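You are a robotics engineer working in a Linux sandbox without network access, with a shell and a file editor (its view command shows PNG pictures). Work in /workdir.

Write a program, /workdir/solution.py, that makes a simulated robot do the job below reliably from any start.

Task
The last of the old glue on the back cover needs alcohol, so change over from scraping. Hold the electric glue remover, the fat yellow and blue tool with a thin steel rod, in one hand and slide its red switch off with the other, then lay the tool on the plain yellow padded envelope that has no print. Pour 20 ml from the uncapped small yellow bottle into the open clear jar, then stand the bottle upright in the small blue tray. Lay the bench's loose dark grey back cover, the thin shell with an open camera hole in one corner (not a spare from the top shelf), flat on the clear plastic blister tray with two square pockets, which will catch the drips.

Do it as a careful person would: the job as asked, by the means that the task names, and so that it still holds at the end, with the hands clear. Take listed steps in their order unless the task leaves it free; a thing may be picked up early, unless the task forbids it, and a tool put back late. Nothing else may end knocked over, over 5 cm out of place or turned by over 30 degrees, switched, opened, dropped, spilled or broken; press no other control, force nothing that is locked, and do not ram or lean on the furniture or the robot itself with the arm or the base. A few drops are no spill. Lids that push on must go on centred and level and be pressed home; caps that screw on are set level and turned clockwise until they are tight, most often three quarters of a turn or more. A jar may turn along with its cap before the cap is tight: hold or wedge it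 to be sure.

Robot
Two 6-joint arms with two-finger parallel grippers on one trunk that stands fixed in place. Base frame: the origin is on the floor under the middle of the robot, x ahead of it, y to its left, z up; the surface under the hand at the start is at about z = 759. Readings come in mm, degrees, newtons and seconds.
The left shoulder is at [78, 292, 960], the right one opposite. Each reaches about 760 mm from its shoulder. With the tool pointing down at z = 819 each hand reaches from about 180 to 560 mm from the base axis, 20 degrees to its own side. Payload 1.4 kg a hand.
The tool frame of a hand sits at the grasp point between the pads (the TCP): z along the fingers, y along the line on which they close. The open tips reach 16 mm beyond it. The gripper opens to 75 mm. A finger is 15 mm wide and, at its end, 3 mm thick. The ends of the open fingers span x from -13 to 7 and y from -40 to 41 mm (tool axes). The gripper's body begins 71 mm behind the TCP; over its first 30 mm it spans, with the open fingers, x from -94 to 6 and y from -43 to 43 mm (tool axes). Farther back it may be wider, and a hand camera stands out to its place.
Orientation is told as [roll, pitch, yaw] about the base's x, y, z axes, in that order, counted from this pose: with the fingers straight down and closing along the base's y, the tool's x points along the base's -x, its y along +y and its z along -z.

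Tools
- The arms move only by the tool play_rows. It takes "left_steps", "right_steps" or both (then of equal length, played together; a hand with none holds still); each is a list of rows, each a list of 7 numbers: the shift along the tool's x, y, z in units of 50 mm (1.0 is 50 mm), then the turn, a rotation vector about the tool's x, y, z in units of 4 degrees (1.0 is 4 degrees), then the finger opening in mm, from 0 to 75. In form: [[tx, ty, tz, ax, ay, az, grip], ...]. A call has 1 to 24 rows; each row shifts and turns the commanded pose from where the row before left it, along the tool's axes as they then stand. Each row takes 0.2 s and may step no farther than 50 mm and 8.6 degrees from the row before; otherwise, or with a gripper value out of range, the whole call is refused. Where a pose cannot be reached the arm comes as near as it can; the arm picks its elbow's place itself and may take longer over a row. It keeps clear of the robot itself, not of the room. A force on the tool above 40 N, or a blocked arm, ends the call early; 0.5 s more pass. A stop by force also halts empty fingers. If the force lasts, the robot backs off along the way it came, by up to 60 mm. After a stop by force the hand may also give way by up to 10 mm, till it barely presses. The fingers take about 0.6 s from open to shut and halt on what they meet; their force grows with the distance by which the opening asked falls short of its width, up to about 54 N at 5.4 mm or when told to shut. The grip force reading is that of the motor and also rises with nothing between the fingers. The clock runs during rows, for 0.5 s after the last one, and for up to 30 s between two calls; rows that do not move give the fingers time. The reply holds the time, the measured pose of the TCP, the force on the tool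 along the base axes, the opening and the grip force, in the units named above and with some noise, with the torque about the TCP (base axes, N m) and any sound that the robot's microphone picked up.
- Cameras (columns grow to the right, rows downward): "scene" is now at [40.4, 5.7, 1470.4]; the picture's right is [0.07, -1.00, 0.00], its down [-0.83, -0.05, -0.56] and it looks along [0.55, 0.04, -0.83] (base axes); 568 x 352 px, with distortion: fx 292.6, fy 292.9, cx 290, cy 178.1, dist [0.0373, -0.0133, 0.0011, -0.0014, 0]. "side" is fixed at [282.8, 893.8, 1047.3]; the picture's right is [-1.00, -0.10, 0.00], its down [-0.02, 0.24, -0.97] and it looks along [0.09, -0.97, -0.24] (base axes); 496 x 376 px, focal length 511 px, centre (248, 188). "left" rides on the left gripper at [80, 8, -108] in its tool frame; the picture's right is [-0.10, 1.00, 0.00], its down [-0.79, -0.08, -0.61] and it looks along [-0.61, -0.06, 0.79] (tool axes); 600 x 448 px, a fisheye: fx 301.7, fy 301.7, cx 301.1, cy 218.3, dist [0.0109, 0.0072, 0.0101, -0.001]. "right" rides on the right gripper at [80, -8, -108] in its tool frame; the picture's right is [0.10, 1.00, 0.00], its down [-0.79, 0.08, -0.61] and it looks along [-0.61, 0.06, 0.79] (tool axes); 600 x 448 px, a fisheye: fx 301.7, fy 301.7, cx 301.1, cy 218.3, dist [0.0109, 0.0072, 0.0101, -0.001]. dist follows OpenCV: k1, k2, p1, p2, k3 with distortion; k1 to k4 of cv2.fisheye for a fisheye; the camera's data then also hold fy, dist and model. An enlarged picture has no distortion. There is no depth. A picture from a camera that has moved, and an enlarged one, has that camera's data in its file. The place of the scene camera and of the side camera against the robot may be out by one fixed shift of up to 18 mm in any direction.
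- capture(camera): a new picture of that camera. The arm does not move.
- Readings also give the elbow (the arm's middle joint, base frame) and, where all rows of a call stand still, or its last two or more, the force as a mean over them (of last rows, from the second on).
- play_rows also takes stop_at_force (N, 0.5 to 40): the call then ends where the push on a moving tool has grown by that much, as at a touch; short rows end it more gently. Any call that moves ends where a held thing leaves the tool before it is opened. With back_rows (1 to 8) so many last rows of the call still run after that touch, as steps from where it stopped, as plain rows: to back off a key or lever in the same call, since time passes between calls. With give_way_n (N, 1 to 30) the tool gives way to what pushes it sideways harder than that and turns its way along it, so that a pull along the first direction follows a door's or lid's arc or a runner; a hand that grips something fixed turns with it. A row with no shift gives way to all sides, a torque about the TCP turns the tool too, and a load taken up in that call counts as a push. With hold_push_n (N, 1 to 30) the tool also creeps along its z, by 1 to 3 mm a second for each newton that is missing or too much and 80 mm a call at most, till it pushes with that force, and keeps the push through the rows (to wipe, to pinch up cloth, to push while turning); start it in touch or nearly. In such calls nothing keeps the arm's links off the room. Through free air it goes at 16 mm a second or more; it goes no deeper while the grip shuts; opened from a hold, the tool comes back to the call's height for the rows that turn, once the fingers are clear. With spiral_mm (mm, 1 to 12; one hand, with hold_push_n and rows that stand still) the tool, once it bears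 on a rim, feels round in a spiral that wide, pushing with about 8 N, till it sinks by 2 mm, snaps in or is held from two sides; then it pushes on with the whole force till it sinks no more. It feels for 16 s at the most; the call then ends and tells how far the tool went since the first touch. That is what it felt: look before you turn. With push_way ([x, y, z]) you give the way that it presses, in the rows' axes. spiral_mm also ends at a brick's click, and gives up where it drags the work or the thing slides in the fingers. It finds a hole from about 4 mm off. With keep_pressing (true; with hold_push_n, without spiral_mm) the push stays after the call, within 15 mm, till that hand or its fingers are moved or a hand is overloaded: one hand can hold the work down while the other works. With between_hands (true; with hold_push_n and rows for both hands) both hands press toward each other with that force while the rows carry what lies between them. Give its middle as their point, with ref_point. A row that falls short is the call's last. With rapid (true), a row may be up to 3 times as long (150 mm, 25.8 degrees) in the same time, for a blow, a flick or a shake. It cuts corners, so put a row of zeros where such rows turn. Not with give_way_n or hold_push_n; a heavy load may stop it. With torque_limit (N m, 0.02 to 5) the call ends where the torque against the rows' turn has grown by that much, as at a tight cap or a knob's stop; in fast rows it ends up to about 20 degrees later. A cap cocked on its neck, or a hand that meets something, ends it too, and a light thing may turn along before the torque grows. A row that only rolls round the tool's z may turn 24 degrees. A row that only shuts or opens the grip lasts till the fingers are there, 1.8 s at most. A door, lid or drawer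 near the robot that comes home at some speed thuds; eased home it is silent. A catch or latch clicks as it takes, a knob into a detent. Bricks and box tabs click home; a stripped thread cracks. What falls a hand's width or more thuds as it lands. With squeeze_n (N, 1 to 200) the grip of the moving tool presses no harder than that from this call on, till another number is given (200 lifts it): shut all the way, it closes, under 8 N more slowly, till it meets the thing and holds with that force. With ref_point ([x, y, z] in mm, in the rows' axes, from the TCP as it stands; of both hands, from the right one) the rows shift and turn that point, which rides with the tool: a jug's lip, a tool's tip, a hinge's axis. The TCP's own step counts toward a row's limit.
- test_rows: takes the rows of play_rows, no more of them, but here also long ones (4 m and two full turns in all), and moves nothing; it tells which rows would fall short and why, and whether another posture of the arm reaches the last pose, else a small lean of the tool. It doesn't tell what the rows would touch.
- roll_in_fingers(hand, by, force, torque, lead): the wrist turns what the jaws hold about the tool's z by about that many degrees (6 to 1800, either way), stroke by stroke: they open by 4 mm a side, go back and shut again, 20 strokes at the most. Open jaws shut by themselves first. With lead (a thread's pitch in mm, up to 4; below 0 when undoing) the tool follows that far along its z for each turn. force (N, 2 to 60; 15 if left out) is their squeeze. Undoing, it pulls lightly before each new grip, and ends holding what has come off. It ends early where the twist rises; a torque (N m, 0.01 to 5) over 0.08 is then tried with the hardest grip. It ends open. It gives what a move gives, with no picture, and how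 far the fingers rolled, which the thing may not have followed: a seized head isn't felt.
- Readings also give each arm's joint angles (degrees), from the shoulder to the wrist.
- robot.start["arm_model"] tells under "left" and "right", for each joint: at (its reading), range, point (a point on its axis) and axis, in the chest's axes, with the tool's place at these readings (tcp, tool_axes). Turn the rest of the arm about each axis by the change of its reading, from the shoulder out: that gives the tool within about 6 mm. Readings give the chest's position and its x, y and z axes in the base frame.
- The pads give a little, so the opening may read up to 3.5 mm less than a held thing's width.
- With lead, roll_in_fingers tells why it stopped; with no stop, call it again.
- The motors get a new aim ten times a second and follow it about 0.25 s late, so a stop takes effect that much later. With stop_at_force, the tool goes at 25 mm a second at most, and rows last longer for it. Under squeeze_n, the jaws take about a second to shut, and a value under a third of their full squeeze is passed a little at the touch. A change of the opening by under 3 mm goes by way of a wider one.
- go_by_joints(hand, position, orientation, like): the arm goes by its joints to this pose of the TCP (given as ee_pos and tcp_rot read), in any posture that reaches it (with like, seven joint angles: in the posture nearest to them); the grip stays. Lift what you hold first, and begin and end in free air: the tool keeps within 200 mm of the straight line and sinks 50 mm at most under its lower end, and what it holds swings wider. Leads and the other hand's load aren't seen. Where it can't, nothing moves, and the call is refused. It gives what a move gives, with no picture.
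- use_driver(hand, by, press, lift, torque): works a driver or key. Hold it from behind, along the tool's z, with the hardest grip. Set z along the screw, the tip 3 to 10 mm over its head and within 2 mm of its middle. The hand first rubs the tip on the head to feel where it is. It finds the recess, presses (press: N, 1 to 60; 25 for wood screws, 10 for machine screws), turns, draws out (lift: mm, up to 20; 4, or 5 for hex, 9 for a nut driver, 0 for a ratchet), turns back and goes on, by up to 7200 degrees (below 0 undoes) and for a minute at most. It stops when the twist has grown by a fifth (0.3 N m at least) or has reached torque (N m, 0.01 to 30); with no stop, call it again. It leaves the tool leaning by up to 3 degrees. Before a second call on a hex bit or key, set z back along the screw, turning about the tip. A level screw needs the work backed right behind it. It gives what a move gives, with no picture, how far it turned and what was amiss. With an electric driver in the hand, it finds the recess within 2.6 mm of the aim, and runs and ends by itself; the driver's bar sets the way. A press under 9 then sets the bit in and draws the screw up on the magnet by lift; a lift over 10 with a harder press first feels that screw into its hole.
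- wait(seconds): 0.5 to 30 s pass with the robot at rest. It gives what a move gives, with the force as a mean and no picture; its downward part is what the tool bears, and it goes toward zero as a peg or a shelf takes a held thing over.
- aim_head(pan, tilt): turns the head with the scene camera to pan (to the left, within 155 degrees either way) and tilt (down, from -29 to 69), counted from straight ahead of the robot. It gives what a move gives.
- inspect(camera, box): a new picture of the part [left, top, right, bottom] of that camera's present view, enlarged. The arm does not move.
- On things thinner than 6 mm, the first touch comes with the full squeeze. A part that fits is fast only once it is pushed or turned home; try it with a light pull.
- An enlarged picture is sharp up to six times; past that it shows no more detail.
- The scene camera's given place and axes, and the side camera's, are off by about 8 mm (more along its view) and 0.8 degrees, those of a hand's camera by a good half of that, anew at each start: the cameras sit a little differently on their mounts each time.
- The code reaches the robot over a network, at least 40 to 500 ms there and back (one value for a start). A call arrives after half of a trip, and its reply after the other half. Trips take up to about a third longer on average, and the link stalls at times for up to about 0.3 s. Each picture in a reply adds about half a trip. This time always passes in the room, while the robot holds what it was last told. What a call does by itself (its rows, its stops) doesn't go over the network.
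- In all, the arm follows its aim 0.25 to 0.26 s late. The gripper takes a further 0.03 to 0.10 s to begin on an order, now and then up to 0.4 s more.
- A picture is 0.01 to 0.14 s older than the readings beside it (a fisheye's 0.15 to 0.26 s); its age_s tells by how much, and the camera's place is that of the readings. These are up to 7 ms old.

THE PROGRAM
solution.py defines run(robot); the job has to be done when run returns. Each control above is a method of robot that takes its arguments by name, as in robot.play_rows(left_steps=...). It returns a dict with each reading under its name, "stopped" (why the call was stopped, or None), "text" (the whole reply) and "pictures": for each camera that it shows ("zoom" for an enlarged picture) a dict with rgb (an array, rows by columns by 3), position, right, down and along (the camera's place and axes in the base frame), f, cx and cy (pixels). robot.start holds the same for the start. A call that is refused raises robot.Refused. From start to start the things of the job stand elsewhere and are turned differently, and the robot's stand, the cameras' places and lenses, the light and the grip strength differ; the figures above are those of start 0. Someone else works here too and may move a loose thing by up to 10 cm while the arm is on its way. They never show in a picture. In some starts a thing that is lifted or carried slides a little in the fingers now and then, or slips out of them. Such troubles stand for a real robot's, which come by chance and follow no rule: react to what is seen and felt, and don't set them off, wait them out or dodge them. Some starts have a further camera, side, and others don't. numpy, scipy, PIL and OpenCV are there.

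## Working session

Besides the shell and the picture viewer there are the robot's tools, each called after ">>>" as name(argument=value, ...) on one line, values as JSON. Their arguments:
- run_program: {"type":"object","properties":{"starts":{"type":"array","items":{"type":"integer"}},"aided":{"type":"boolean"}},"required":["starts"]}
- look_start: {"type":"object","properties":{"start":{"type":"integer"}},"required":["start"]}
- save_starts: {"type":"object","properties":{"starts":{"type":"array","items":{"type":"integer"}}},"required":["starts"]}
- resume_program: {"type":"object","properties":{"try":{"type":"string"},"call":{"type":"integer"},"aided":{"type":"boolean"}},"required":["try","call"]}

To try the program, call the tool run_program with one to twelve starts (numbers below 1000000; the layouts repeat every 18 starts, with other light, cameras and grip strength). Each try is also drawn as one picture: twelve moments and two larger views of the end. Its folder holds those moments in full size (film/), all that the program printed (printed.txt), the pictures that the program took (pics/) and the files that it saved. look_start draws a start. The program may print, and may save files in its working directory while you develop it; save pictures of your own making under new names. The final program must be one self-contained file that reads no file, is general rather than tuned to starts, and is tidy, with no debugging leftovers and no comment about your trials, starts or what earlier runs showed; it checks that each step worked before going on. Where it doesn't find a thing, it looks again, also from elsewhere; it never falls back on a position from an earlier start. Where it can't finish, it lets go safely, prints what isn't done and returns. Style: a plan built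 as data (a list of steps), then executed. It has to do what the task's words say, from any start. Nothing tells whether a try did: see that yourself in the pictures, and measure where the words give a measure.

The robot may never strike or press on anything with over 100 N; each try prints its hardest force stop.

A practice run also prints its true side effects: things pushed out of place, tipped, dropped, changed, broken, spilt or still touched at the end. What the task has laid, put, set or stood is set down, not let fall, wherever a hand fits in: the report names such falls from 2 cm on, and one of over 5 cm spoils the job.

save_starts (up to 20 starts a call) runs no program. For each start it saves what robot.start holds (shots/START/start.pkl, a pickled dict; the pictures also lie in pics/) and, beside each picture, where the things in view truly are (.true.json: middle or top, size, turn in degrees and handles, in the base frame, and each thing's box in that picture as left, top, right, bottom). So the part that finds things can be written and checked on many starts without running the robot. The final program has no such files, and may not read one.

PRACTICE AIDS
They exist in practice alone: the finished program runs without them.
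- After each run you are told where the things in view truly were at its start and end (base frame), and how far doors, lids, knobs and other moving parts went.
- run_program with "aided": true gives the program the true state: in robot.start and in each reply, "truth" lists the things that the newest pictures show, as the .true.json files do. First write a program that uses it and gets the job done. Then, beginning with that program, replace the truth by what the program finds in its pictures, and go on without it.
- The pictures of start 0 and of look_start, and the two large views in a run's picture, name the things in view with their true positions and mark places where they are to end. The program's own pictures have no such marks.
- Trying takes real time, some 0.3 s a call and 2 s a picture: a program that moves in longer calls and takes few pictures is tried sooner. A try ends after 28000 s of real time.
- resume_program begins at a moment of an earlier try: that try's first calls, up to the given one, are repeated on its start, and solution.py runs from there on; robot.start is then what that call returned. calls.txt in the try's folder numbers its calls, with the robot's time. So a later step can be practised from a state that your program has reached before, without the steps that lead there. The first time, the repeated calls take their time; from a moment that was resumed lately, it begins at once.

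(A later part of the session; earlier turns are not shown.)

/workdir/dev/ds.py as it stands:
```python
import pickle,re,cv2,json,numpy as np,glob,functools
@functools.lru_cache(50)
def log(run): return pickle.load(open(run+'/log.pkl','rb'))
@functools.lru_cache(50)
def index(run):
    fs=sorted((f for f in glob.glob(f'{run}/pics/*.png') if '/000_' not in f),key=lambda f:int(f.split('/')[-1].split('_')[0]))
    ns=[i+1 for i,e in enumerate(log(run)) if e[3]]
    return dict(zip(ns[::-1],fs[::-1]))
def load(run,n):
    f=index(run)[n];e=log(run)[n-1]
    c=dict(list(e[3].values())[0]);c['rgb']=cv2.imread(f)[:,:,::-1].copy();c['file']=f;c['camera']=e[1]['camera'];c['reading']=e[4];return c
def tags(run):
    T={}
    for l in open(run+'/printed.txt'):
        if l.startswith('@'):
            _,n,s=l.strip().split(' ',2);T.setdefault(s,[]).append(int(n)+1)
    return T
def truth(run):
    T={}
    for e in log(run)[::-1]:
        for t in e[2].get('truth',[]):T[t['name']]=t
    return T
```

```bash
cd /workdir/dev; cat e_job.py; cat f_test.py; cat dbg.py
```

```text
# ---------------------------------------------------------------- the job

ROUND = [turn(z=yaw) for yaw in range(0, 360, 10)]
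OBSTACLES = ("jar", "bottle", "tray", "cap", "tool")
Handling = namedtuple("Handling", "grips opening width near")
HANDLING = {    # the TCP's poses in the thing's frame, best first; opening before, and width in, the grip
    "tool": Handling([shift(-28, 0, 20) @ downward(0, lean) for lean in (35, 40, 30, 45, 25, 20)], 60, 35, 28),
    "bottle": Handling([shift(z=53) @ downward(0, -33)], 75, 36, 35),
    "cover": Handling([shift(17, 51) @ downward(yaw, lean) @ shift(z=-16) for lean in (0, 12, -12, 24, -24)
                       for yaw in (90, -90)], 58, 38.5, 22),
}
RESTS = {       # the poses in which a thing may lie in the frame of what it is laid on, best first
    "envelope": [turn(z=way + skew) @ shift(-12, 0, 3) for skew in (0, 15, -15) for way in (90, -90)],
    "tray": [shift(z=2) @ pose for pose in ROUND],
    "blister": [turn(z=way) @ shift(z=4) for way in (0, 180)],
}
SWITCH = np.array([3.0, 0.0, 25.0])     # under the switch while it is on, in the glue remover's frame
JAR_RADIUS = 28.3


def pouring(way, spin, tilt):
    """The bottle's pose in the jar's frame, tilted with its lip over the opening."""
    lip = 64 + np.interp(tilt, (0, 30, 45, 60, 85), (125, 95, 67, 42, 24))
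    return turn(z=way) @ shift(-6, 0, lip) @ turn(y=tilt) @ shift(-9, 0, -95) @ turn(z=180 + spin)


class Job:
    def __init__(self, robot):
        self.link = Link(robot)
        self.arms = [Arm(self.link, name) for name in ("left", "right")]
        self.cameras = {arm: Camera(self.link, arm.name, robot.start["pictures"][arm.name], arm) for arm in self.arms}
        self.scene = None
        self.things = {}                                # name: pose
        self.held = self.hand = self.seat = None        # what is held, by which arm, and its pose in the tool frame

    # ------------------------------------------------ moving

    def load(self, arm):
        if arm is not self.hand:
            return np.zeros((0, 4))
        points = carry(self.seat, SHAPES[self.held].points)
        return np.c_[points, np.zeros(len(points))]

    def room(self, arm, poses, spare=None):
        """For each pose, the least gap between the arm with its load and the things or the robot's platform."""
        centres, radii = arm.spheres(poses, self.load(arm))
        gaps = np.maximum(centres[..., 0] - 150, centres[..., 2] - 900) - radii
        gaps = np.where(radii < 50, gaps, 999.0)
        for name in set(OBSTACLES) & set(self.things) - {spare, self.held}:
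            out = norm(centres[..., :2] - place(self.things[name])[:2], axis=-1) - SHAPES[name].radius
            up = centres[..., 2] - place(self.things[name])[2] - SHAPES[name].height
            gaps = np.minimum(gaps, np.where((out > 0) & (up > 0), np.hypot(out, up), np.maximum(out, up)) - radii)
        return gaps.min(1)

    def ease(self, arm, ways, spare=None):
        """For each way (a row of poses): 1 if it is well within reach and clear of things, below 0 if it is not."""
        ways = np.array(ways)
        poses = ways.reshape(-1, 4, 4)
        return np.minimum(arm.slack(poses) / 12, self.room(arm, poses, spare) / 30).reshape(len(ways), -1).min(1).clip(max=1)

    def choose(self, arm, goals, spare=None):
        """The index of the best goal that can be come down to."""
        ease = self.ease(arm, [[goal, shift(z=60) @ goal] for goal in goals], spare)
        if ease.max() < 0:
            raise Trouble("there is no clear way within reach")
        turns = abs(arm.joints(np.array(goals))[:, 3:]).max(1) if len(goals) > 12 else 20 * np.arange(len(goals))
        return (ease - turns / 1000).argmax()

    def travel(self, arm, goal):
        """Go up, across above the things, and down to the goal."""
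        own = np.vstack([hand_spheres(arm.opening, arm.side), self.load(arm)])
        step, routes = 25 if arm is self.hand else 40, []
        for height in (130, 170, 90, 0) if norm(place(goal) - place(arm.aim)) > 90 else (0, 130):
            tops = [shift(z=max(0, TABLE + height - (carry(pose, own[:, :3])[:, 2] - own[:, 3]).min())) @ pose
                    for pose in (arm.aim, goal)]
            stops = [arm.aim] + [top for top, end in zip(tops, (arm.aim, goal)) if not np.allclose(top, end)] + [goal]
            route = [pose for start, end in zip(stops, stops[1:]) for pose in arm.arc(start, end, step)]
            routes.append((min(self.room(arm, np.array(route)).min(), 30), route))
        if not arm.follow(max(routes, key=lambda item: item[0])[1]):
            raise Trouble(f"the {arm.name} arm was stopped on its way")

    def park(self, arm):
        self.travel(arm, shift(260, 470 * arm.side, 985) @ downward(10 * arm.side))

    # ------------------------------------------------ looking

    def blockers(self, arm, load=True):
        """What hides a part of the hand camera's picture, as groups of points in the tool frame."""
        fingers = hand_spheres(arm.width, arm.side)[:4 * len(FINGER), :3]
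        groups = [fingers[fingers[:, 1] * s > 0] for s in (-1, 1)]
        groups.append(np.array([(x, y, -70) for x in (6, -94) for y in (-43, 43)], float))
        return groups + [self.load(arm)[:, :3]] * (load and arm is self.hand)

    def view(self, arm, points, margin, load=True):
        view = self.cameras[arm].view(np.vstack([points + margin * way for way in (*np.eye(3)[:2], *-np.eye(3)[:2], *np.outer((0.3, -0.3), (0, 0, 1)))]))
        for group in self.blockers(arm, load):
            view.hide(carry(arm.pose, group))
        return view

    def prepare(self):
        """Move the hands out of the picture and find where each hand's camera sits by its own fingers."""
        for arm, camera in self.cameras.items():
            self.park(arm)
            shape = fingertips(arm.width)
            view = camera.view(carry(arm.pose, area(130, 130, 0)))
            seen = shape.fit(view, arm.pose, (4, 4, 4, 0.4, 0.4, 0.4))
            if shape.merit(view, seen) > 0.75:
                camera.seat = inv(seen) @ camera.pose
        self.link.call("aim_head", pan=0, tilt=58)
        self.scene = Camera(self.link, "scene", self.link.call("capture", camera="scene")["pictures"]["scene"])
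        self.scene.view(area(200, 700, TABLE, 380))
        self.survey(list(SHAPES))

    def survey(self, names):
        """Find the things anywhere on the bench with the scene camera."""
        view = stitched([self.scene.view(area(330, 390, TABLE, x, y)) for x in (310, 620) for y in (-340, 20, 380)])
        for name in SHAPES:
            shape = SHAPES[name]
            if name in names:
                pose, merit = shape.find(view, shift(450, 30, TABLE), (320, 500), depths=(0,))
                ray = place(pose) - place(view.pose)
                if merit > 0.5:
                    self.things[name] = upright(shift(*ray * (TABLE - place(pose)[2]) / ray[2]) @ pose)
            if name in ("envelope", "tool") and name in self.things and name != self.held:
                view.hide(carry(self.things[name], shape.points))

    def spot(self, arm, name, reach, swing=180):
        """Look for the thing from where the hand is, and note where it stands."""
        shape, guess = SHAPES[name], self.things[name]
        view = self.view(arm, carry(guess, shape.points), reach)
        pose, merit = shape.find(view, guess, reach, swing)
        if merit < 0.65 or pose[2, 2] < 0.97:
            return False
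        self.things[name] = arm.level_by(pose)
        return True

    def vantages(self, arm, name, goal):
        """Poses above the goal from which the hand's camera sees the thing, best first."""
        poses = np.array([put(goal @ turn(y=nod), place(goal) + [0, 0, up] + x * unit(goal[:3, 0] * [1, 1, 0]) + y * goal[:3, 1])
                          for up in (80, 120) for nod in (0, -20, 20) for x in (0, 50, -50, 100) for y in (0, 60, -60)])
        seen = self.cameras[arm].share_seen(poses, carry(self.things[name], SHAPES[name].points), self.blockers(arm))
        lowest = arm.spheres(poses, self.load(arm))[0][..., 2].min(1)
        far = norm(place(poses) - place(goal), axis=1) + 200 * norm(poses[:, :3, 2] - goal[:3, 2], axis=1)
        score = seen + 2 * self.ease(arm, poses[:, None]).clip(max=0.7) + ramp(lowest - TABLE, 30, 55) - far / 600
        return poses[np.argsort(-score)]

    def look(self, arm, name, goal):
        """Find the thing with the hand's camera: nearby, farther around, from elsewhere, then on the whole bench."""
        for attempt in range(3):
            before = self.things[name]
            self.travel(arm, self.vantages(arm, name, goal)[4 * (attempt == 1)])
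            if self.spot(arm, name, 45, 30) or self.spot(arm, name, 130):
                return
            if attempt == 1:
                self.park(arm)
                self.survey([name])
                goal = shift(*place(self.things[name]) - place(before)) @ goal
        raise Trouble(f"the {name} is not to be seen")

    def check_hold(self):
        """Measure how the held thing sits in the fingers; raises where it has left them."""
        arm, shape = self.hand, SHAPES[self.held]
        if abs(arm.width - HANDLING[self.held].width) < 9:
            guess = arm.pose @ self.seat
            view = self.view(arm, carry(guess, shape.points), 15, load=False)
            pose = shape.fit(view, guess, (4, 4, 4, 5, 5, 5))
            if shape.merit(view, pose) < 0.7:
                pose, merit = shape.find(view, guess, 25, 20)
                if merit < 0.6:
                    return
            self.seat = inv(arm.pose) @ pose
            return
        name, self.things[self.held] = self.held, put(upright(arm.pose @ self.seat), [*place(arm.pose @ self.seat)[:2], TABLE])
        self.held = self.hand = None
        raise Trouble(f"the {name} is not in the hand")

    # ------------------------------------------------ picking up and laying down

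    def stances(self, name):
        return [self.things[name] @ pose for pose in (ROUND if name == "bottle" else ROUND[:1])]

    def pours(self):
        return [(way, spin) for spin in (40, -40, 25, -25, 0) for way in range(0, 360, 15)]

    def best_grip(self, name, target):
        """The arm and grip with which the thing can best be both taken and brought where it is needed."""
        uses = [([[pose, shift(z=60) @ pose] for pose in self.stances(name)], name),
                ([[shift(z=up) @ self.things[target] @ rest for up in (0, 60)] for rest in RESTS[target]], name)]
        if name == "bottle":
            uses.append(([[self.things["jar"] @ pouring(*pour, tilt) for tilt in (40, 65, 90)] for pour in self.pours()], name))
        options = [(arm, grip) for grip in HANDLING[name].grips for arm in self.arms]
        ease = [min(self.ease(arm, np.array(ways) @ grip, spare).max() for ways, spare in uses) - index / 100
                for index, (arm, grip) in enumerate(options)]
        return options[int(np.argmax(ease))]

    def take(self, name, target):
        handling = HANDLING[name]
        for _ in range(4):
            arm, grip = self.best_grip(name, target)
            for other in self.arms:
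                if other is not arm and place(other.aim)[2] < 975:
                    self.park(other)
            arm.opening, stances = handling.opening, self.stances(name)
            expected = stances[self.choose(arm, [stance @ grip for stance in stances], name)]
            self.look(arm, name, expected @ grip)
            if norm(place(self.things[name]) - place(expected)) < 45:
                break
        for up, reach in ((70, 25), (handling.near, 12)):
            goal = self.like(name, expected) @ grip
            arm.settle(shift(z=up) @ goal, 2.5, 25)
            if not self.spot(arm, name, reach, 10):
                raise Trouble(f"the {name} is no longer where it was seen")
        stance = self.like(name, expected)
        arm.settle(shift(z=handling.near - 6) @ stance @ grip)
        if name == "cover":
            arm.lower(stance @ grip)
        else:
            arm.settle(stance @ grip, 1.5, 8)
        self.held, self.hand, self.seat = name, arm, inv(arm.pose) @ stance
        arm.grip(0)
        arm.move(shift(z=25) @ arm.aim, 6)
        self.check_hold()
        arm.move(shift(z=50) @ arm.aim, 15)
        self.check_hold()

    def like(self, name, expected):
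        """The thing's pose; if it is round, turned as expected."""
        return self.things[name] if SHAPES[name].turns else put(expected, place(self.things[name]))

    def lay(self, target):
        arm, name = self.hand, self.held

        def goals():
            return [self.things[target] @ rest @ inv(self.seat) for rest in RESTS[target]]
        self.look(arm, target, goals()[self.choose(arm, goals(), target)])
        self.check_hold()
        goal = goals()[self.choose(arm, goals(), target)]
        self.travel(arm, shift(z=55) @ goal)
        arm.settle(shift(z=28) @ goal)
        if not arm.lower(goal):
            arm.move(shift(z=60) @ arm.aim)
            raise Trouble(f"the {name} did not come to rest on the {target}")
        self.things[name] = upright(arm.pose @ self.seat)
        self.held = self.hand = None
        arm.grip(HANDLING[name].width + 8)
        arm.grip(HANDLING[name].opening)
        arm.move(shift(z=30) @ arm.aim, 8)
        self.spot(arm, name, 20, 20)
        arm.move(shift(z=55) @ arm.aim)

    # ------------------------------------------------ the switch

    def switch_off(self):
        holder = self.hand
        pusher = next(arm for arm in self.arms if arm is not holder)
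        lean = np.clip(85 - np.degrees(np.arccos(-self.seat[2, 2])), 45, 62)
        pushes = [shift(*SWITCH) @ turn(y=lean) @ downward(yaw) @ shift(2, 0, -16) for yaw in (90, -90)]
        options = [(shift(x, y, z) @ turn(z=yaw), push) for z in (910, 940) for x in (400, 360, 440) for y in (0, 60, -60)
                   for yaw in range(-120, 121, 15) for push in pushes]
        ease = np.minimum(self.ease(holder, [[meeting @ inv(self.seat)] for meeting, _ in options]),
                          self.ease(pusher, [[meeting @ shift(x, 0, z) @ push for x, z in ((-15, 0), (60, 60))] for meeting, push in options]))
        meeting, push = options[ease.argmax()]
        self.travel(holder, meeting @ inv(self.seat))
        self.check_hold()
        holder.settle(meeting @ inv(self.seat), 3)
        pusher.opening = 0.0
        self.things["tool"] = tool = upright(holder.pose @ self.seat)
        self.travel(pusher, tool @ shift(70, 0, 70) @ push)
        shape = SHAPES["tool"]
        for x, z, reach in ((45, 45, 40), (20, 15, 15), (14, 8, 10)):
            pusher.settle(tool @ shift(x, 0, z) @ push, 2)
            view = self.view(pusher, carry(tool, shape.points), reach)
            tool, merit = shape.find(view, tool, reach, 15)
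        pusher.settle(tool @ shift(14, 0, 8) @ push, 1)
        pusher.lower(tool @ shift(14, 0, 0) @ push, 2)
        for _ in range(8):
            pusher.move(shift(*-4 * tool[:3, 0]) @ pusher.aim, 2)
            view = self.view(pusher, carry(tool, shape.points), 10)
        pusher.move(shift(*15 * tool[:3, 0] + [0, 0, 10]) @ pusher.aim, 8)
        pusher.settle(tool @ shift(30, 0, 25) @ push, 3)
        view = self.view(pusher, carry(tool, shape.points), 15)
        tool, merit = shape.find(view, tool, 15, 15)
        pusher.move(tool @ shift(80, 0, 70) @ push)
        self.park(pusher)
        self.check_hold()

    # ------------------------------------------------ pouring

    def level(self, view, jar):
        """The height of the liquid's surface in the jar."""
        heights, dots = np.arange(10, 56, 0.1), dotted(ring(JAR_RADIUS, 0), 3)
        rings = np.vstack([dots + [0, 0, z, 0, 0, 0] for z in heights])
        strength = view.profiles(np.c_[carry(jar, rings[:, :3]), rings[:, 3:] @ jar[:3, :3].T], np.zeros(1))[0]
        strength = strength.reshape(len(heights), -1).mean(1)
        return heights[strength.argmax()], strength.max()

    def pour(self, amount):
        arm, shape = self.hand, SHAPES["jar"]

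        def goal(pour, tilt):
            return self.things["jar"] @ pouring(*pour, tilt) @ inv(self.seat)
        pours = self.pours()
        ease = self.ease(arm, [[goal(pour, tilt) for tilt in (30, 50, 70, 90)] for pour in pours], "jar")
        seen = self.cameras[arm].share_seen(np.array([goal(pour, 70) for pour in pours]), carry(self.things["jar"], shape.points), self.blockers(arm))
        pour = pours[(ease + seen).argmax()]
        self.travel(arm, shift(z=35) @ goal(pour, 30))
        self.check_hold()
        self.spot(arm, "jar", 50)
        for tilt in (35, 42, 48, 52, 56, 60, 63, 66, 69, 72, 75, 78, 81, 84):
            arm.settle(goal(pour, tilt), 2, 6, 2)
            view = self.view(arm, carry(self.things["jar"], shape.points), 12)
            jar, merit = shape.find(view, self.things["jar"], 12)
            level = self.level(view, jar)
            if merit > 0.6:
                self.things["jar"] = arm.level_by(jar)
            print("tilt", tilt, round(np.degrees(np.arccos((arm.pose @ self.seat)[2, 2])), 1), "level %.1f %.2f" % level)
            if level[0] > 34 and level[1] > 0.25 and tilt > 60:
                break
        arm.follow([goal(pour, t) for t in np.linspace(tilt, 20, 8)])


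def run(robot):
    job = Job(robot)
    job.prepare()
    for name, target, middle in (("tool", "envelope", job.switch_off), ("bottle", "tray", lambda: job.pour(20)), ("cover", "blister", None)):
        try:
            job.take(name, target)
            if middle:
                middle()
            job.lay(target)
        except Trouble as trouble:
            print(name, trouble)
            if job.held:
                return
    for arm in job.arms:
        job.park(arm)

import pickle, time, traceback, inspect as _i
np.set_printoptions(suppress=True,precision=1,linewidth=200)
LOG=[];TRUTH={};_F=open('log.txt','w');VIEWS=[];_T0=time.time()
def log(*a): print(len(LOG),*a,file=_F,flush=True)
_call=Link.call
def _logged(self,control,**a):
    r=_call(self,control,**a)
    LOG.append((control,a,{k:v for k,v in r.items() if k!='pictures'},{c:{k:v for k,v in p.items() if k!='rgb'} for c,p in r.get('pictures',{}).items()},dict((k,v) for k,v in self.reading.items() if k not in('pictures','truth','text','arm_model'))))
    extra=[l for l in r['text'].split('\n') if l.split(':')[0] not in r or l.startswith('sound')] if control=='play_rows' else []
    if r['stopped'] or extra: log('  #',control,r['stopped'],extra)
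    return r
Link.call=_logged
_follow=Arm.follow
def _f(a,path,opening=None,**o):
    ok=_follow(a,path,opening,**o);r=a.link.reading
    log('   mv',a.name[0],[f.function for f in _i.stack(0)[1:4] if f.function not in('move','w')][0],len(path),'at',place(a.pose),'lag',place(a.pose)-place(a.aim),turning(a.pose@inv(a.aim)),'F',r[a.name+'_contact_force'],'w',a.width,r[a.name+'_finger_force'],'t',r['t'])
    return ok
Arm.follow=_f
def _name(s): return next((k for k,v in SHAPES.items() if v is s),'fingers')
_merit=Shape.merit;_find=Shape.find;_in=[0]
def _save(s,view,P,m,guess=None):
    n=_name(s);im=np.ascontiguousarray((view.rgb[:,:,::-1]*255*(.6+.4*view.clear[...,None])).astype(np.uint8))
    for u in view.pixels(s.dots(P,view)[:,:3]): cv2.circle(im,tuple(int(x*8) for x in np.clip(u,-1e3,1e4)),7,(0,255,0),-1,cv2.LINE_AA,3)
    cv2.putText(im,'%s %.2f'%(n,m),(5,40),0,.7,(0,255,255),2);cv2.imwrite('v%03d_%s.jpg'%(len(LOG),n),im,[1,80])
    who=[f.function for f in _i.stack(0)[2:5]]
    VIEWS.append(dict(n=len(LOG),name=n,pose=view.pose,focal=view.focal,centre=view.centre,P=P,m=m,guess=guess,who=who,gain=getattr(view,'gain',None),clear=cv2.imencode('.png',(view.clear*255).astype(np.uint8))[1]))
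    log('see',n,who[0],'%.2f'%m,place(P),'tilt',P[:2,2]*57.3,'yaw %.1f'%heading(P),'' if guess is None else ('d',np.round(place(P)-place(guess),1).tolist()))
def _m(s,view,P):
    m=_merit(s,view,P)
    if not _in[0]:_save(s,view,P,m)
    return m
def _fd(s,view,guess,*a,**k):
    _in[0]=1;P,m=_find(s,view,guess,*a,**k);_in[0]=0;_save(s,view,P,m,guess);return P,m
Shape.merit=_m;Shape.find=_fd
_view=Camera.view
def _v(c,p):
    v=_view(c,p);v.gain=c.gain;return v
Camera.view=_v
def _wrap(n):
    f=getattr(Job,n)
    def w(j,*a,**k):
        log('>>',n,[x if isinstance(x,(str,int,list)) else getattr(x,'name','') for x in a],'cpu %.0f wall %.0f'%(time.process_time(),time.time()-_T0))
        try: r=f(j,*a,**k)
        except Exception as e: log('!!',n,repr(e));raise
        if n=='check_hold' and j.held:G=inv(j.seat);log('   grip',place(G),'z',G[:3,2]*57.3,'y',G[:3,1]*57.3)
        return r
    setattr(Job,n,w)
for _n in('take','lay','switch_off','pour','survey','check_hold','look','park'):_wrap(_n)
_run=run
def run(robot):
    try:_run(robot)
    except Exception: print(traceback.format_exc()[-900:])
    finally:
        log('end cpu %.0f wall %.0f'%(time.process_time(),time.time()-_T0));pickle.dump(LOG,open('log.pkl','wb'));pickle.dump(VIEWS,open('views.pkl','wb'))
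```

```bash
cd /workdir; ls runs; ls runs/006_start2 | head -30; grep -n ">> " runs/006_start2/log.txt | head -40; cat dev/vt.py; cat dev/t8.py; cat dev/t13.py; nproc
```

```text
002_start5
003_start5
004_start5
005_start0
005_start1
005_start2
005_start3
005_start4
005_start5
006_start2
calls.txt
film
film.png
log.pkl
log.txt
pics
printed.txt
solution.py
v002_fingers.jpg
v004_fingers.jpg
v013_blister.jpg
v013_bottle.jpg
v013_cap.jpg
v013_cover.jpg
v013_envelope.jpg
v013_jar.jpg
v013_tool.jpg
v013_tray.jpg
v015_tool.jpg
v019_tool.jpg
v023_tool.jpg
v032_tool.jpg
v034_tool.jpg
v036_tool.jpg
v041_tool.jpg
v044_tool.jpg
v051_tool.jpg
v073_tool.jpg
v076_tool.jpg
v079_envelope.jpg
1:0 >> park ['left'] cpu 1 wall 0
4:2 >> park ['right'] cpu 1 wall 6
7:7 >> survey [['envelope', 'cover', 'blister', 'tray', 'jar', 'bottle', 'cap', 'tool']] cpu 1 wall 16
16:13 >> take ['tool', 'envelope'] cpu 40 wall 62
17:13 >> look ['left', 'tool', ''] cpu 40 wall 62
36:31 >> check_hold [] cpu 44 wall 120
40:33 >> check_hold [] cpu 44 wall 124
43:34 >> switch_off [] cpu 45 wall 126
45:35 >> check_hold [] cpu 45 wall 132
79:74 >> park ['right'] cpu 53 wall 215
81:75 >> check_hold [] cpu 53 wall 219
85:76 >> lay ['envelope'] cpu 55 wall 223
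86:76 >> look ['left', 'envelope', ''] cpu 55 wall 223
89:79 >> check_hold [] cpu 56 wall 237
108:96 >> take ['bottle', 'tray'] cpu 58 wall 263
109:96 >> look ['left', 'bottle', ''] cpu 58 wall 264
127:114 >> check_hold [] cpu 60 wall 301
131:116 >> check_hold [] cpu 60 wall 305
134:117 >> pour [20] cpu 60 wall 307
136:118 >> check_hold [] cpu 60 wall 314
180:160 >> lay ['tray'] cpu 69 wall 459
181:160 >> look ['left', 'tray', ''] cpu 69 wall 459
184:163 >> check_hold [] cpu 70 wall 474
203:180 >> take ['cover', 'blister'] cpu 71 wall 527
204:180 >> park ['left'] cpu 71 wall 527
206:181 >> look ['right', 'cover', ''] cpu 71 wall 535
224:198 >> check_hold [] cpu 74 wall 585
228:200 >> check_hold [] cpu 74 wall 592
231:201 >> lay ['blister'] cpu 74 wall 595
232:201 >> look ['right', 'blister', ''] cpu 74 wall 595
235:203 >> check_hold [] cpu 76 wall 605
254:220 >> park ['left'] cpu 77 wall 655
256:221 >> park ['right'] cpu 77 wall 656
import sys;sys.path.insert(0,'/workdir/dev')
from ds import *;from mont import mont
import time
for f in('a_geom','b_arm','c_vision','d_shapes'): exec(open(f'/workdir/dev/{f}.py').read())
np.set_printoptions(suppress=True,precision=2,linewidth=200)
NAMES=dict(envelope='wide padded envelope',cover='phone back cover',blister='two-pocket blister tray',tray='screw tray',jar='alcohol jar',bottle='yellow needle bottle',tool='electric glue remover')
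RUNS=[f'/workdir/runs/005_start{i}' for i in range(6)]
def campose(c):
    P=np.eye(4);u,_,v=np.linalg.svd(np.array([c['right'],c['down'],c['along']]).T);P[:3,:3]=u@v;P[:3,3]=c['position'];return P
def grey(rgb):
    p=rgb.reshape(-1,3)[::7]/255.;s=1-p.min(1)/(p.max(1)+1e-3);return np.median(p[(s<.3)&(p.max(1)>.25)&(p.max(1)<.7)],0)
def handpose(c,name):
    r=c['reading'];roll,pitch,yaw=r[name+'_tcp_rot'];return shift(*r[name+'_ee_pos'])@turn(z=yaw)@turn(y=pitch)@turn(x=roll)@DOWN
def view(run,n,hide=True):
    c=load(run,n);g=grey(load(run,tags(run)['fingers '+c['camera']][0])['rgb'])
    v=View(c['rgb']/255.*g.mean()/g,campose(c),c['f'],np.array([c['cx'],c['cy']])-.5);v.hand=handpose(c,c['camera']);v.width=c['reading'][c['camera']+'_gripper_width']
    if hide:
        S=hand_spheres(v.width,1)[:4*len(FINGER),:3]
        for s in(-1,1): v.hide(carry(v.hand,S[S[:,1]*s>0]))
    return v
def tpose(run,k):
    t=truth(run)[NAMES[k]];return shift(*t['centre'][:2],TABLE+(k=='tool'))@turn(z=t['yaw'])
def draw(v,S,P,col=(0,255,0)):
    im=np.ascontiguousarray((v.rgb[:,:,::-1]*255*(.6+.4*v.clear[...,None])).astype(np.uint8))
    for u in v.pixels(S.dots(P,v)[:,:3]): cv2.circle(im,tuple(int(x*8) for x in np.clip(u,-1e3,1e4)),7,col,-1,cv2.LINE_AA,3)
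    return im
def rect(v,P,z,hx,hy,k=4):
    g=np.dstack(np.meshgrid(np.arange(-hx,hx,1/k),-np.arange(-hy,hy,1/k)));g=np.dstack([g,np.full(g.shape[:2],z)])
    return v.sample(v.rgb,v.pixels(carry(P,g)))
def grid(im,hx,hy,k=4,st=10):
    im=np.ascontiguousarray((np.clip(im,0,1)[:,:,::-1]*255).astype(np.uint8));o=im.copy()
    for x in range(-(hx//st)*st,hx,st): cv2.line(o,(int((x+hx)*k),0),(int((x+hx)*k),9999),(0,255,0) if x else (0,0,255),1)
    for y in range(-(hy//st)*st,hy,st): cv2.line(o,(0,int((hy-y)*k)),(9999,int((hy-y)*k)),(0,255,0) if y else (0,0,255),1)
    return cv2.addWeighted(im,.75,o,.25,0)
import pickle,functools
@functools.lru_cache(50)
def views(run): return pickle.load(open(run+'/views.pkl','rb'))
def reload(run,V,limit=None):
    rgb=load(run,V['n'])['rgb']/255.*V['gain'];cl=cv2.imdecode(V['clear'],0).astype(np.float32)/255
    k=cl.shape[1]/rgb.shape[1];f=V['focal']/k;c=(V['centre']+.5)/k-.5
    k=1 if limit is None else min(1,limit/(f/(inv(V['pose'])@V['P'])[2,3]))
    if k<1: rgb=cv2.resize(rgb,None,fx=k,fy=k,interpolation=cv2.INTER_AREA)
    v=View(rgb,V['pose'],f*k,(c+.5)*k-.5);v.clear=cv2.resize(cl,rgb.shape[1::-1],interpolation=cv2.INTER_NEAREST);return v
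def sharp(S,v,P):
    s,at,_,_=v.profiles(S.dots(P,v),np.zeros(1));return s.mean()/max(.3,v.sample(v.clear,at).mean())
def optimise(make,p,steps,data,rounds=3,first=1.5):
    """coordinate descent on edge residuals, jointly with the poses"""
    keys=list(steps);Ps=[P for v,P in data]
    for it in range(rounds):
        S=make(p);Ps=[S.fit(v,P,first=first if it==0 else .8) for (v,_),P in zip(data,Ps)]
        def sc(q):
            S=make(q);return np.mean([sharp(S,v,P) for (v,_),P in zip(data,Ps)])
        for k in keys:
            c=[p[k]+steps[k]*i/(1+it) for i in range(-4,5)];p[k]=c[np.argmax([sc({**p,k:x}) for x in c])]
        print('%.3f'%sc(p),' '.join('%s=%.2f'%kv for kv in p.items()))
    return p,Ps
import sys,pickle,json,glob
from vt import *
exec(open('e_job.py').read())
class R: pass
def job(s):
    r=R();r.start=pickle.load(open(f'../shots/{s}/start.pkl','rb'));j=Job(r);T={}
    for f in glob.glob(f'../shots/{s}/pics/*.true.json'):
        for t in json.load(open(f))['things']:T[t['name']]=t
    for k,n in NAMES.items():
        if n in T:j.things[k]=shift(*T[n]['centre'][:2],TABLE)@turn(z=T[n]['yaw'])
    j.things['cap']=shift(-83,271)@j.things['tool'];return j
if __name__=='__main__':
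  for s in range(18):
    j=job(s);o=[]
    for name,target in(('tool','envelope'),('bottle','tray'),('cover','blister')):
        try:
            arm,grip=j.best_grip(name,target);gi=[i for i,g in enumerate(HANDLING[name].grips) if g is grip][0]
            e1=j.ease(arm,[[p@grip,shift(z=60)@p@grip] for p in j.stances(name)],name).max()
            j.held,j.hand,j.seat=name,arm,inv(grip)
            e=j.ease(arm,[[shift(z=u)@j.things[target]@p@grip for u in(0,60)] for p in RESTS[target]],target)
            x=''
            if name=='bottle':
                P=j.pours();ea=j.ease(arm,[[j.things['jar']@pouring(*p,t)@grip for t in(30,50,70,90)] for p in P],'jar');se=j.cameras[arm].share_seen(np.array([j.things['jar']@pouring(*p,70)@grip for p in P]),carry(j.things['jar'],SHAPES['jar'].points),j.blockers(arm));i=(ea+se).argmax()
                x='pour %s %.1f seen %.2f room %.0f'%(P[i],ea[i],se[i],j.room(arm,np.array([j.things['jar']@pouring(*P[i],t)@grip for t in(30,50,60,70,90)])).min())
            o.append('%s %s%d %.1f %.1f %s'%(name,arm.name[0],gi,e1,e.max(),x));j.things[name]=j.things[target]@RESTS[target][e.argmax()];j.held=j.hand=None
        except KeyError as e:o.append('no '+str(e))
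    print(s,' | '.join(o))
from vt import *
for r in RUNS:
    v=view(r,tags(r)['jarside'][0]);S=SHAPES['jar'];P,m=S.find(v,tpose(r,'jar'),50,depths=(-.16,-.08,0,.08,.16))
    eye=place(inv(P)@v.pose);d=dotted(ring(28.25,0),1.5);d=d[unit(d[:,:3])@unit(eye*[1,1,0])>.3]
    hs=np.arange(-5,60,.1);R=np.vstack([d+[0,0,z,0,0,0] for z in hs]);R=np.c_[carry(P,R[:,:3]),R[:,3:]@P[:3,:3].T]
    s=np.concatenate([v.profiles(q,np.zeros(1))[0] for q in np.array_split(R,2)]).reshape(len(hs),-1).mean(1)
    from scipy.ndimage import maximum_filter1d as mf
    print('%.2f'%m,P[:2,2]*57,[(round(float(hs[i]),1),round(float(s[i]),2)) for i in np.where((s==mf(s,15))&(s>.2))[0]])
2
```

```bash
cd /workdir; awk '/>> switch_off/,/>> lay/' runs/006_start2/log.txt | cut -c1-200
```

```text
34 >> switch_off [] cpu 45 wall 126
35    mv l travel 13 at [407.8  31.4 921.1] lag [  0.8   4.3 -11.7] [1.3 0.9 0.7] F [0.9, -0.1, -2.5] w 34.9 50.2 t 77.2
35 >> check_hold [] cpu 45 wall 132
36 see tool check_hold 0.67 [400.8   5.  897.8] tilt [ 1.3 -1.8] yaw -104.3 
36 see tool check_hold 0.67 [400.9   5.1 897.9] tilt [ 1.2 -1.7] yaw -104.3 ('d', [0.0, 0.4, 0.0])
36    grip [-27.8  -0.4  22.6] z [ 32.7   0.6 -47.1] y [-1.8 57.3 -0.5]
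37    mv l settle 1 at [406.8  28.  933.3] lag [ 0.7  4.9 -9.8] [1.5 0.7 0.9] F [3.9, -2.2, -1.0] w 34.9 50.1 t 80.7
38    mv r travel 11 at [ 380.3  -81.9 1017.2] lag [ 3.8 -1.1  1.5] [-0.2 -0.6 -0.3] F [-2.1, -1.4, 1.1] w 0.0 35.8 t 83.8
39    mv r settle 3 at [380.4 -59.4 995.8] lag [ 1.5 -1.3  4. ] [ 0.3 -0.7  0. ] F [2.9, -0.6, 2.7] w 0.0 35.9 t 85.3
40    mv r settle 1 at [381.  -56.9 990.1] lag [-0.1 -1.2  2.9] [ 0.3 -0.3  0. ] F [-1.7, -1.3, 1.1] w 0.0 35.8 t 86.4
41 see tool switch_off 0.58 [395.8  -1.4 907.7] tilt [-1.3  1. ] yaw -105.1 ('d', [-4.4, -2.7, -2.9])
42    mv r settle 3 at [384.2 -35.1 963.7] lag [0.8 0.1 5.2] [ 0.5 -0.6  0.1] F [4.9, -0.2, 2.3] w 0.0 36.2 t 90.2
43    mv r settle 1 at [383.9 -34.1 958.5] lag [1.1 0.2 5. ] [ 0.4 -0.4  0.2] F [-0.5, -1.0, 0.8] w 0.0 35.9 t 91.2
44 see tool switch_off 0.40 [397.5  -0.  905.4] tilt [-1.7  0.9] yaw -105.4 ('d', [1.7, 1.4, -2.3])
45    mv r settle 1 at [385.9 -28.9 949.9] lag [ 0.8 -0.9  5.2] [ 0.5 -0.4  0.1] F [1.3, -0.9, 3.9] w 0.0 36.3 t 94.0
46    mv r settle 1 at [386.5 -28.  946.8] lag [ 0.8 -1.6  3.3] [ 0.4 -0.1  0.1] F [0.5, -1.3, 1.5] w 0.0 35.9 t 95.1
47    mv r settle 1 at [385.8 -27.  946.6] lag [ 0.1 -1.4  1.4] [0.3 0.  0.2] F [1.7, 0.2, -0.4] w 0.0 35.8 t 96.2
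48    mv r settle 1 at [386.5 -26.3 946.7] lag [ 0.1 -0.6 -0.3] [0.  0.1 0. ] F [0.7, -0.4, -1.9] w 0.0 35.7 t 97.3
49    mv r settle 1 at [386.7 -26.6 946.5] lag [ 0.3 -0.1 -2.3] [-0.2  0.3 -0.2] F [2.7, 0.6, 0.4] w 0.0 36.5 t 98.5
50    mv r settle 1 at [386.7 -27.2 946.9] lag [ 0.5 -0.3 -3.8] [-0.2  0.4 -0.1] F [0.2, 0.0, -0.2] w 0.0 36.2 t 99.6
51 see tool switch_off 0.30 [399.1  -0.3 905.5] tilt [-2.1  0.5] yaw -105.3 ('d', [1.6, -0.3, 0.2])
52    mv r settle 1 at [387.8 -27.1 947.8] lag [ 0.5  0.3 -4.4] [-0.5  0.5 -0.4] F [3.9, 0.6, 0.2] w 0.0 35.8 t 102.6
53    mv r lower 1 at [388.3 -27.1 948.1] lag [ 0.8  0.6 -0.5] [-0.4  0.3 -0.3] F [2.4, 1.8, 1.2] w 0.0 36.3 t 103.7
54    mv r switch_off 2 at [387.7 -25.  948.5] lag [-0.9 -1.1 -0.1] [-0.3  0.1 -0.1] F [-4.6, -2.7, 0.5] w 0.0 35.8 t 105.0
56    mv r switch_off 2 at [387.7 -23.  948. ] lag [-1.9 -3.  -0.6] [-0.3  0.3  0. ] F [-4.7, -3.2, -1.2] w 0.0 36.2 t 107.0
58    mv r switch_off 2 at [387.4 -18.2 947.7] lag [-3.3 -2.  -0.9] [-0.1  0.4  0.2] F [-3.4, -2.0, 0.1] w 0.0 35.6 t 108.9
60    mv r switch_off 2 at [388.8 -14.2 948.1] lag [-2.9 -1.9 -0.5] [-0.1  0.4  0.2] F [0.6, -1.2, 0.5] w 0.0 36.0 t 110.9
62    mv r switch_off 2 at [389.1  -9.7 948. ] lag [-3.7 -1.3 -0.6] [-0.   0.5  0.2] F [-3.8, -2.7, -0.3] w 0.0 35.8 t 112.8
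64    mv r switch_off 2 at [390.4  -6.1 948.6] lag [-3.4 -1.5 -0. ] [-0.1  0.4  0.2] F [-3.3, -1.9, -0.2] w 0.0 35.8 t 114.8
66    mv r switch_off 2 at [392.1  -2.7 948.5] lag [-2.8 -2.  -0.1] [-0.1  0.4  0.2] F [-5.5, -1.7, -0.4] w 0.0 35.4 t 116.7
68    mv r switch_off 2 at [393.2   2.1 948.7] lag [-2.7 -1.   0.1] [-0.1  0.4  0.2] F [-4.1, -2.6, -0.9] w 0.0 36.0 t 118.7
70    mv r switch_off 3 at [393.7  -7.4 956.5] lag [ 1.7  3.9 -2.1] [-0.3 -0.2 -0.2] F [3.5, 1.6, 0.3] w 0.0 35.7 t 120.8
71    mv r settle 3 at [384.3 -39.3 965.3] lag [ 1.9  4.  -1.5] [-0.2 -0.2 -0.4] F [5.2, 2.6, 0.0] w 0.0 36.2 t 122.3
72    mv r settle 1 at [382.2 -44.2 963.2] lag [ 0.9  2.5 -3.8] [-0.5  0.4 -0.3] F [2.1, 1.0, -1.6] w 0.0 36.4 t 123.4
73 see tool switch_off 0.39 [398.1  -2.8 906.8] tilt [-1.7  0.4] yaw -105.4 ('d', [-1.0, -2.5, 1.3])
74    mv r switch_off 4 at [ 366.9  -92.5 1005.4] lag [-0.8  0.9 -6.4] [-0.6  0.9 -0.2] F [0.5, 1.2, -3.0] w 0.0 36.1 t 127.3
74 >> park ['right'] cpu 53 wall 215
75    mv r travel 10 at [ 257.7 -467.4  984.8] lag [-2.3  2.6 -0.2] [ 0.4 -0.3 -0.1] F [-1.1, 1.5, -2.5] w 0.0 35.4 t 130.2
75 >> check_hold [] cpu 53 wall 219
76 see tool check_hold 0.66 [399.3  -0.3 911.3] tilt [-0.5 -0.5] yaw -104.5 
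76 see tool check_hold 0.66 [399.3  -0.2 911.3] tilt [-0.5 -0.6] yaw -104.5 ('d', [0.1, -0.3, -0.3])
76    grip [-28.1  -0.3  22.7] z [ 33.    0.2 -46.9] y [-1.4 57.3 -0.7]
76 >> lay ['envelope'] cpu 55 wall 223
```

```bash
cd /workdir/runs/006_start2; ls pics | head -80 | tr '\n' ' '; cat ../../dev/mont.py; cat ../../dev/ds.py; python ../../dev/mont.py /tmp/a.png 3 480 v036_tool.jpg v041_tool.jpg v051_tool.jpg pics/*059*zoom*.png pics/*065*zoom*.png v073_tool.jpg 2>&1 | tail -1
```

```text
000_left.json 000_left.png 000_right.json 000_right.png 000_scene.json 000_scene.png 000_side.json 000_side.png 002_zoom.json 002_zoom.png 005_zoom.json 005_zoom.png 007_scene.json 007_scene.png 008_zoom.json 008_zoom.png 009_zoom.json 009_zoom.png 010_zoom.json 010_zoom.png 011_zoom.json 011_zoom.png 012_zoom.json 012_zoom.png 013_zoom.json 013_zoom.png 014_zoom.json 014_zoom.png 017_zoom.json 017_zoom.png 022_zoom.json 022_zoom.png 026_zoom.json 026_zoom.png 038_zoom.json 038_zoom.png 040_zoom.json 040_zoom.png 043_zoom.json 043_zoom.png 049_zoom.json 049_zoom.png 053_zoom.json 053_zoom.png 061_zoom.json 061_zoom.png 066_zoom.json 066_zoom.png 068_zoom.json 068_zoom.png 071_zoom.json 071_zoom.png 073_zoom.json 073_zoom.png 075_zoom.json 075_zoom.png 077_zoom.json 077_zoom.png 080_zoom.json 080_zoom.png 082_zoom.json 082_zoom.png 087_zoom.json 087_zoom.png 091_zoom.json 091_zoom.png 095_zoom.json 095_zoom.png 096_zoom.json 096_zoom.png 114_zoom.json 114_zoom.png 119_zoom.json 119_zoom.png 124_zoom.json 124_zoom.png 129_zoom.json 129_zoom.png 137_zoom.json 137_zoom.png import cv2,numpy as np,sys
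def mont(files,out,cols=3,w=600):
    ims=[]
    for f in files:
        i=cv2.imread(f) if isinstance(f,str) else f
        i=cv2.resize(i,(w,int(i.shape[0]*w/i.shape[1])),interpolation=cv2.INTER_AREA if w<i.shape[1] else cv2.INTER_CUBIC)
        if isinstance(f,str): cv2.putText(i,'/'.join(f.split('/')[-3::2]),(5,15),0,0.5,(0,255,255),1)
        ims.append(i)
    h=max(i.shape[0] for i in ims)
    ims=[cv2.copyMakeBorder(i,0,h-i.shape[0],0,0,0) for i in ims]
    while len(ims)%cols: ims.append(np.zeros_like(ims[0]))
    cv2.imwrite(out,np.vstack([np.hstack(ims[i:i+cols]) for i in range(0,len(ims),cols)]))
if __name__=='__main__': mont(sys.argv[4:],sys.argv[1],int(sys.argv[2]),int(sys.argv[3]))
import pickle,re,cv2,json,numpy as np,glob,functools
@functools.lru_cache(50)
def log(run): return pickle.load(open(run+'/log.pkl','rb'))
@functools.lru_cache(50)
def index(run):
    fs=sorted((f for f in glob.glob(f'{run}/pics/*.png') if '/000_' not in f),key=lambda f:int(f.split('/')[-1].split('_')[0]))
    ns=[i+1 for i,e in enumerate(log(run)) if e[3]]
    return dict(zip(ns[::-1],fs[::-1]))
def load(run,n):
    f=index(run)[n];e=log(run)[n-1]
    c=dict(list(e[3].values())[0]);c['rgb']=cv2.imread(f)[:,:,::-1].copy();c['file']=f;c['camera']=e[1]['camera'];c['reading']=e[4];return c
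def tags(run):
    T={}
    for l in open(run+'/printed.txt'):
        if l.startswith('@'):
            _,n,s=l.strip().split(' ',2);T.setdefault(s,[]).append(int(n)+1)
    return T
def truth(run):
    T={}
    for e in log(run)[::-1]:
        for t in e[2].get('truth',[]):T[t['name']]=t
    return T
AttributeError: 'NoneType' object has no attribute 'shape'
```

```bash
cd /workdir/runs/006_start2; python ../../dev/mont.py /tmp/a.png 3 480 v036_tool.jpg v041_tool.jpg v051_tool.jpg pics/066_zoom.png pics/077_zoom.png v073_tool.jpg 2>&1 | tail -1
```

```text
(no output)
```

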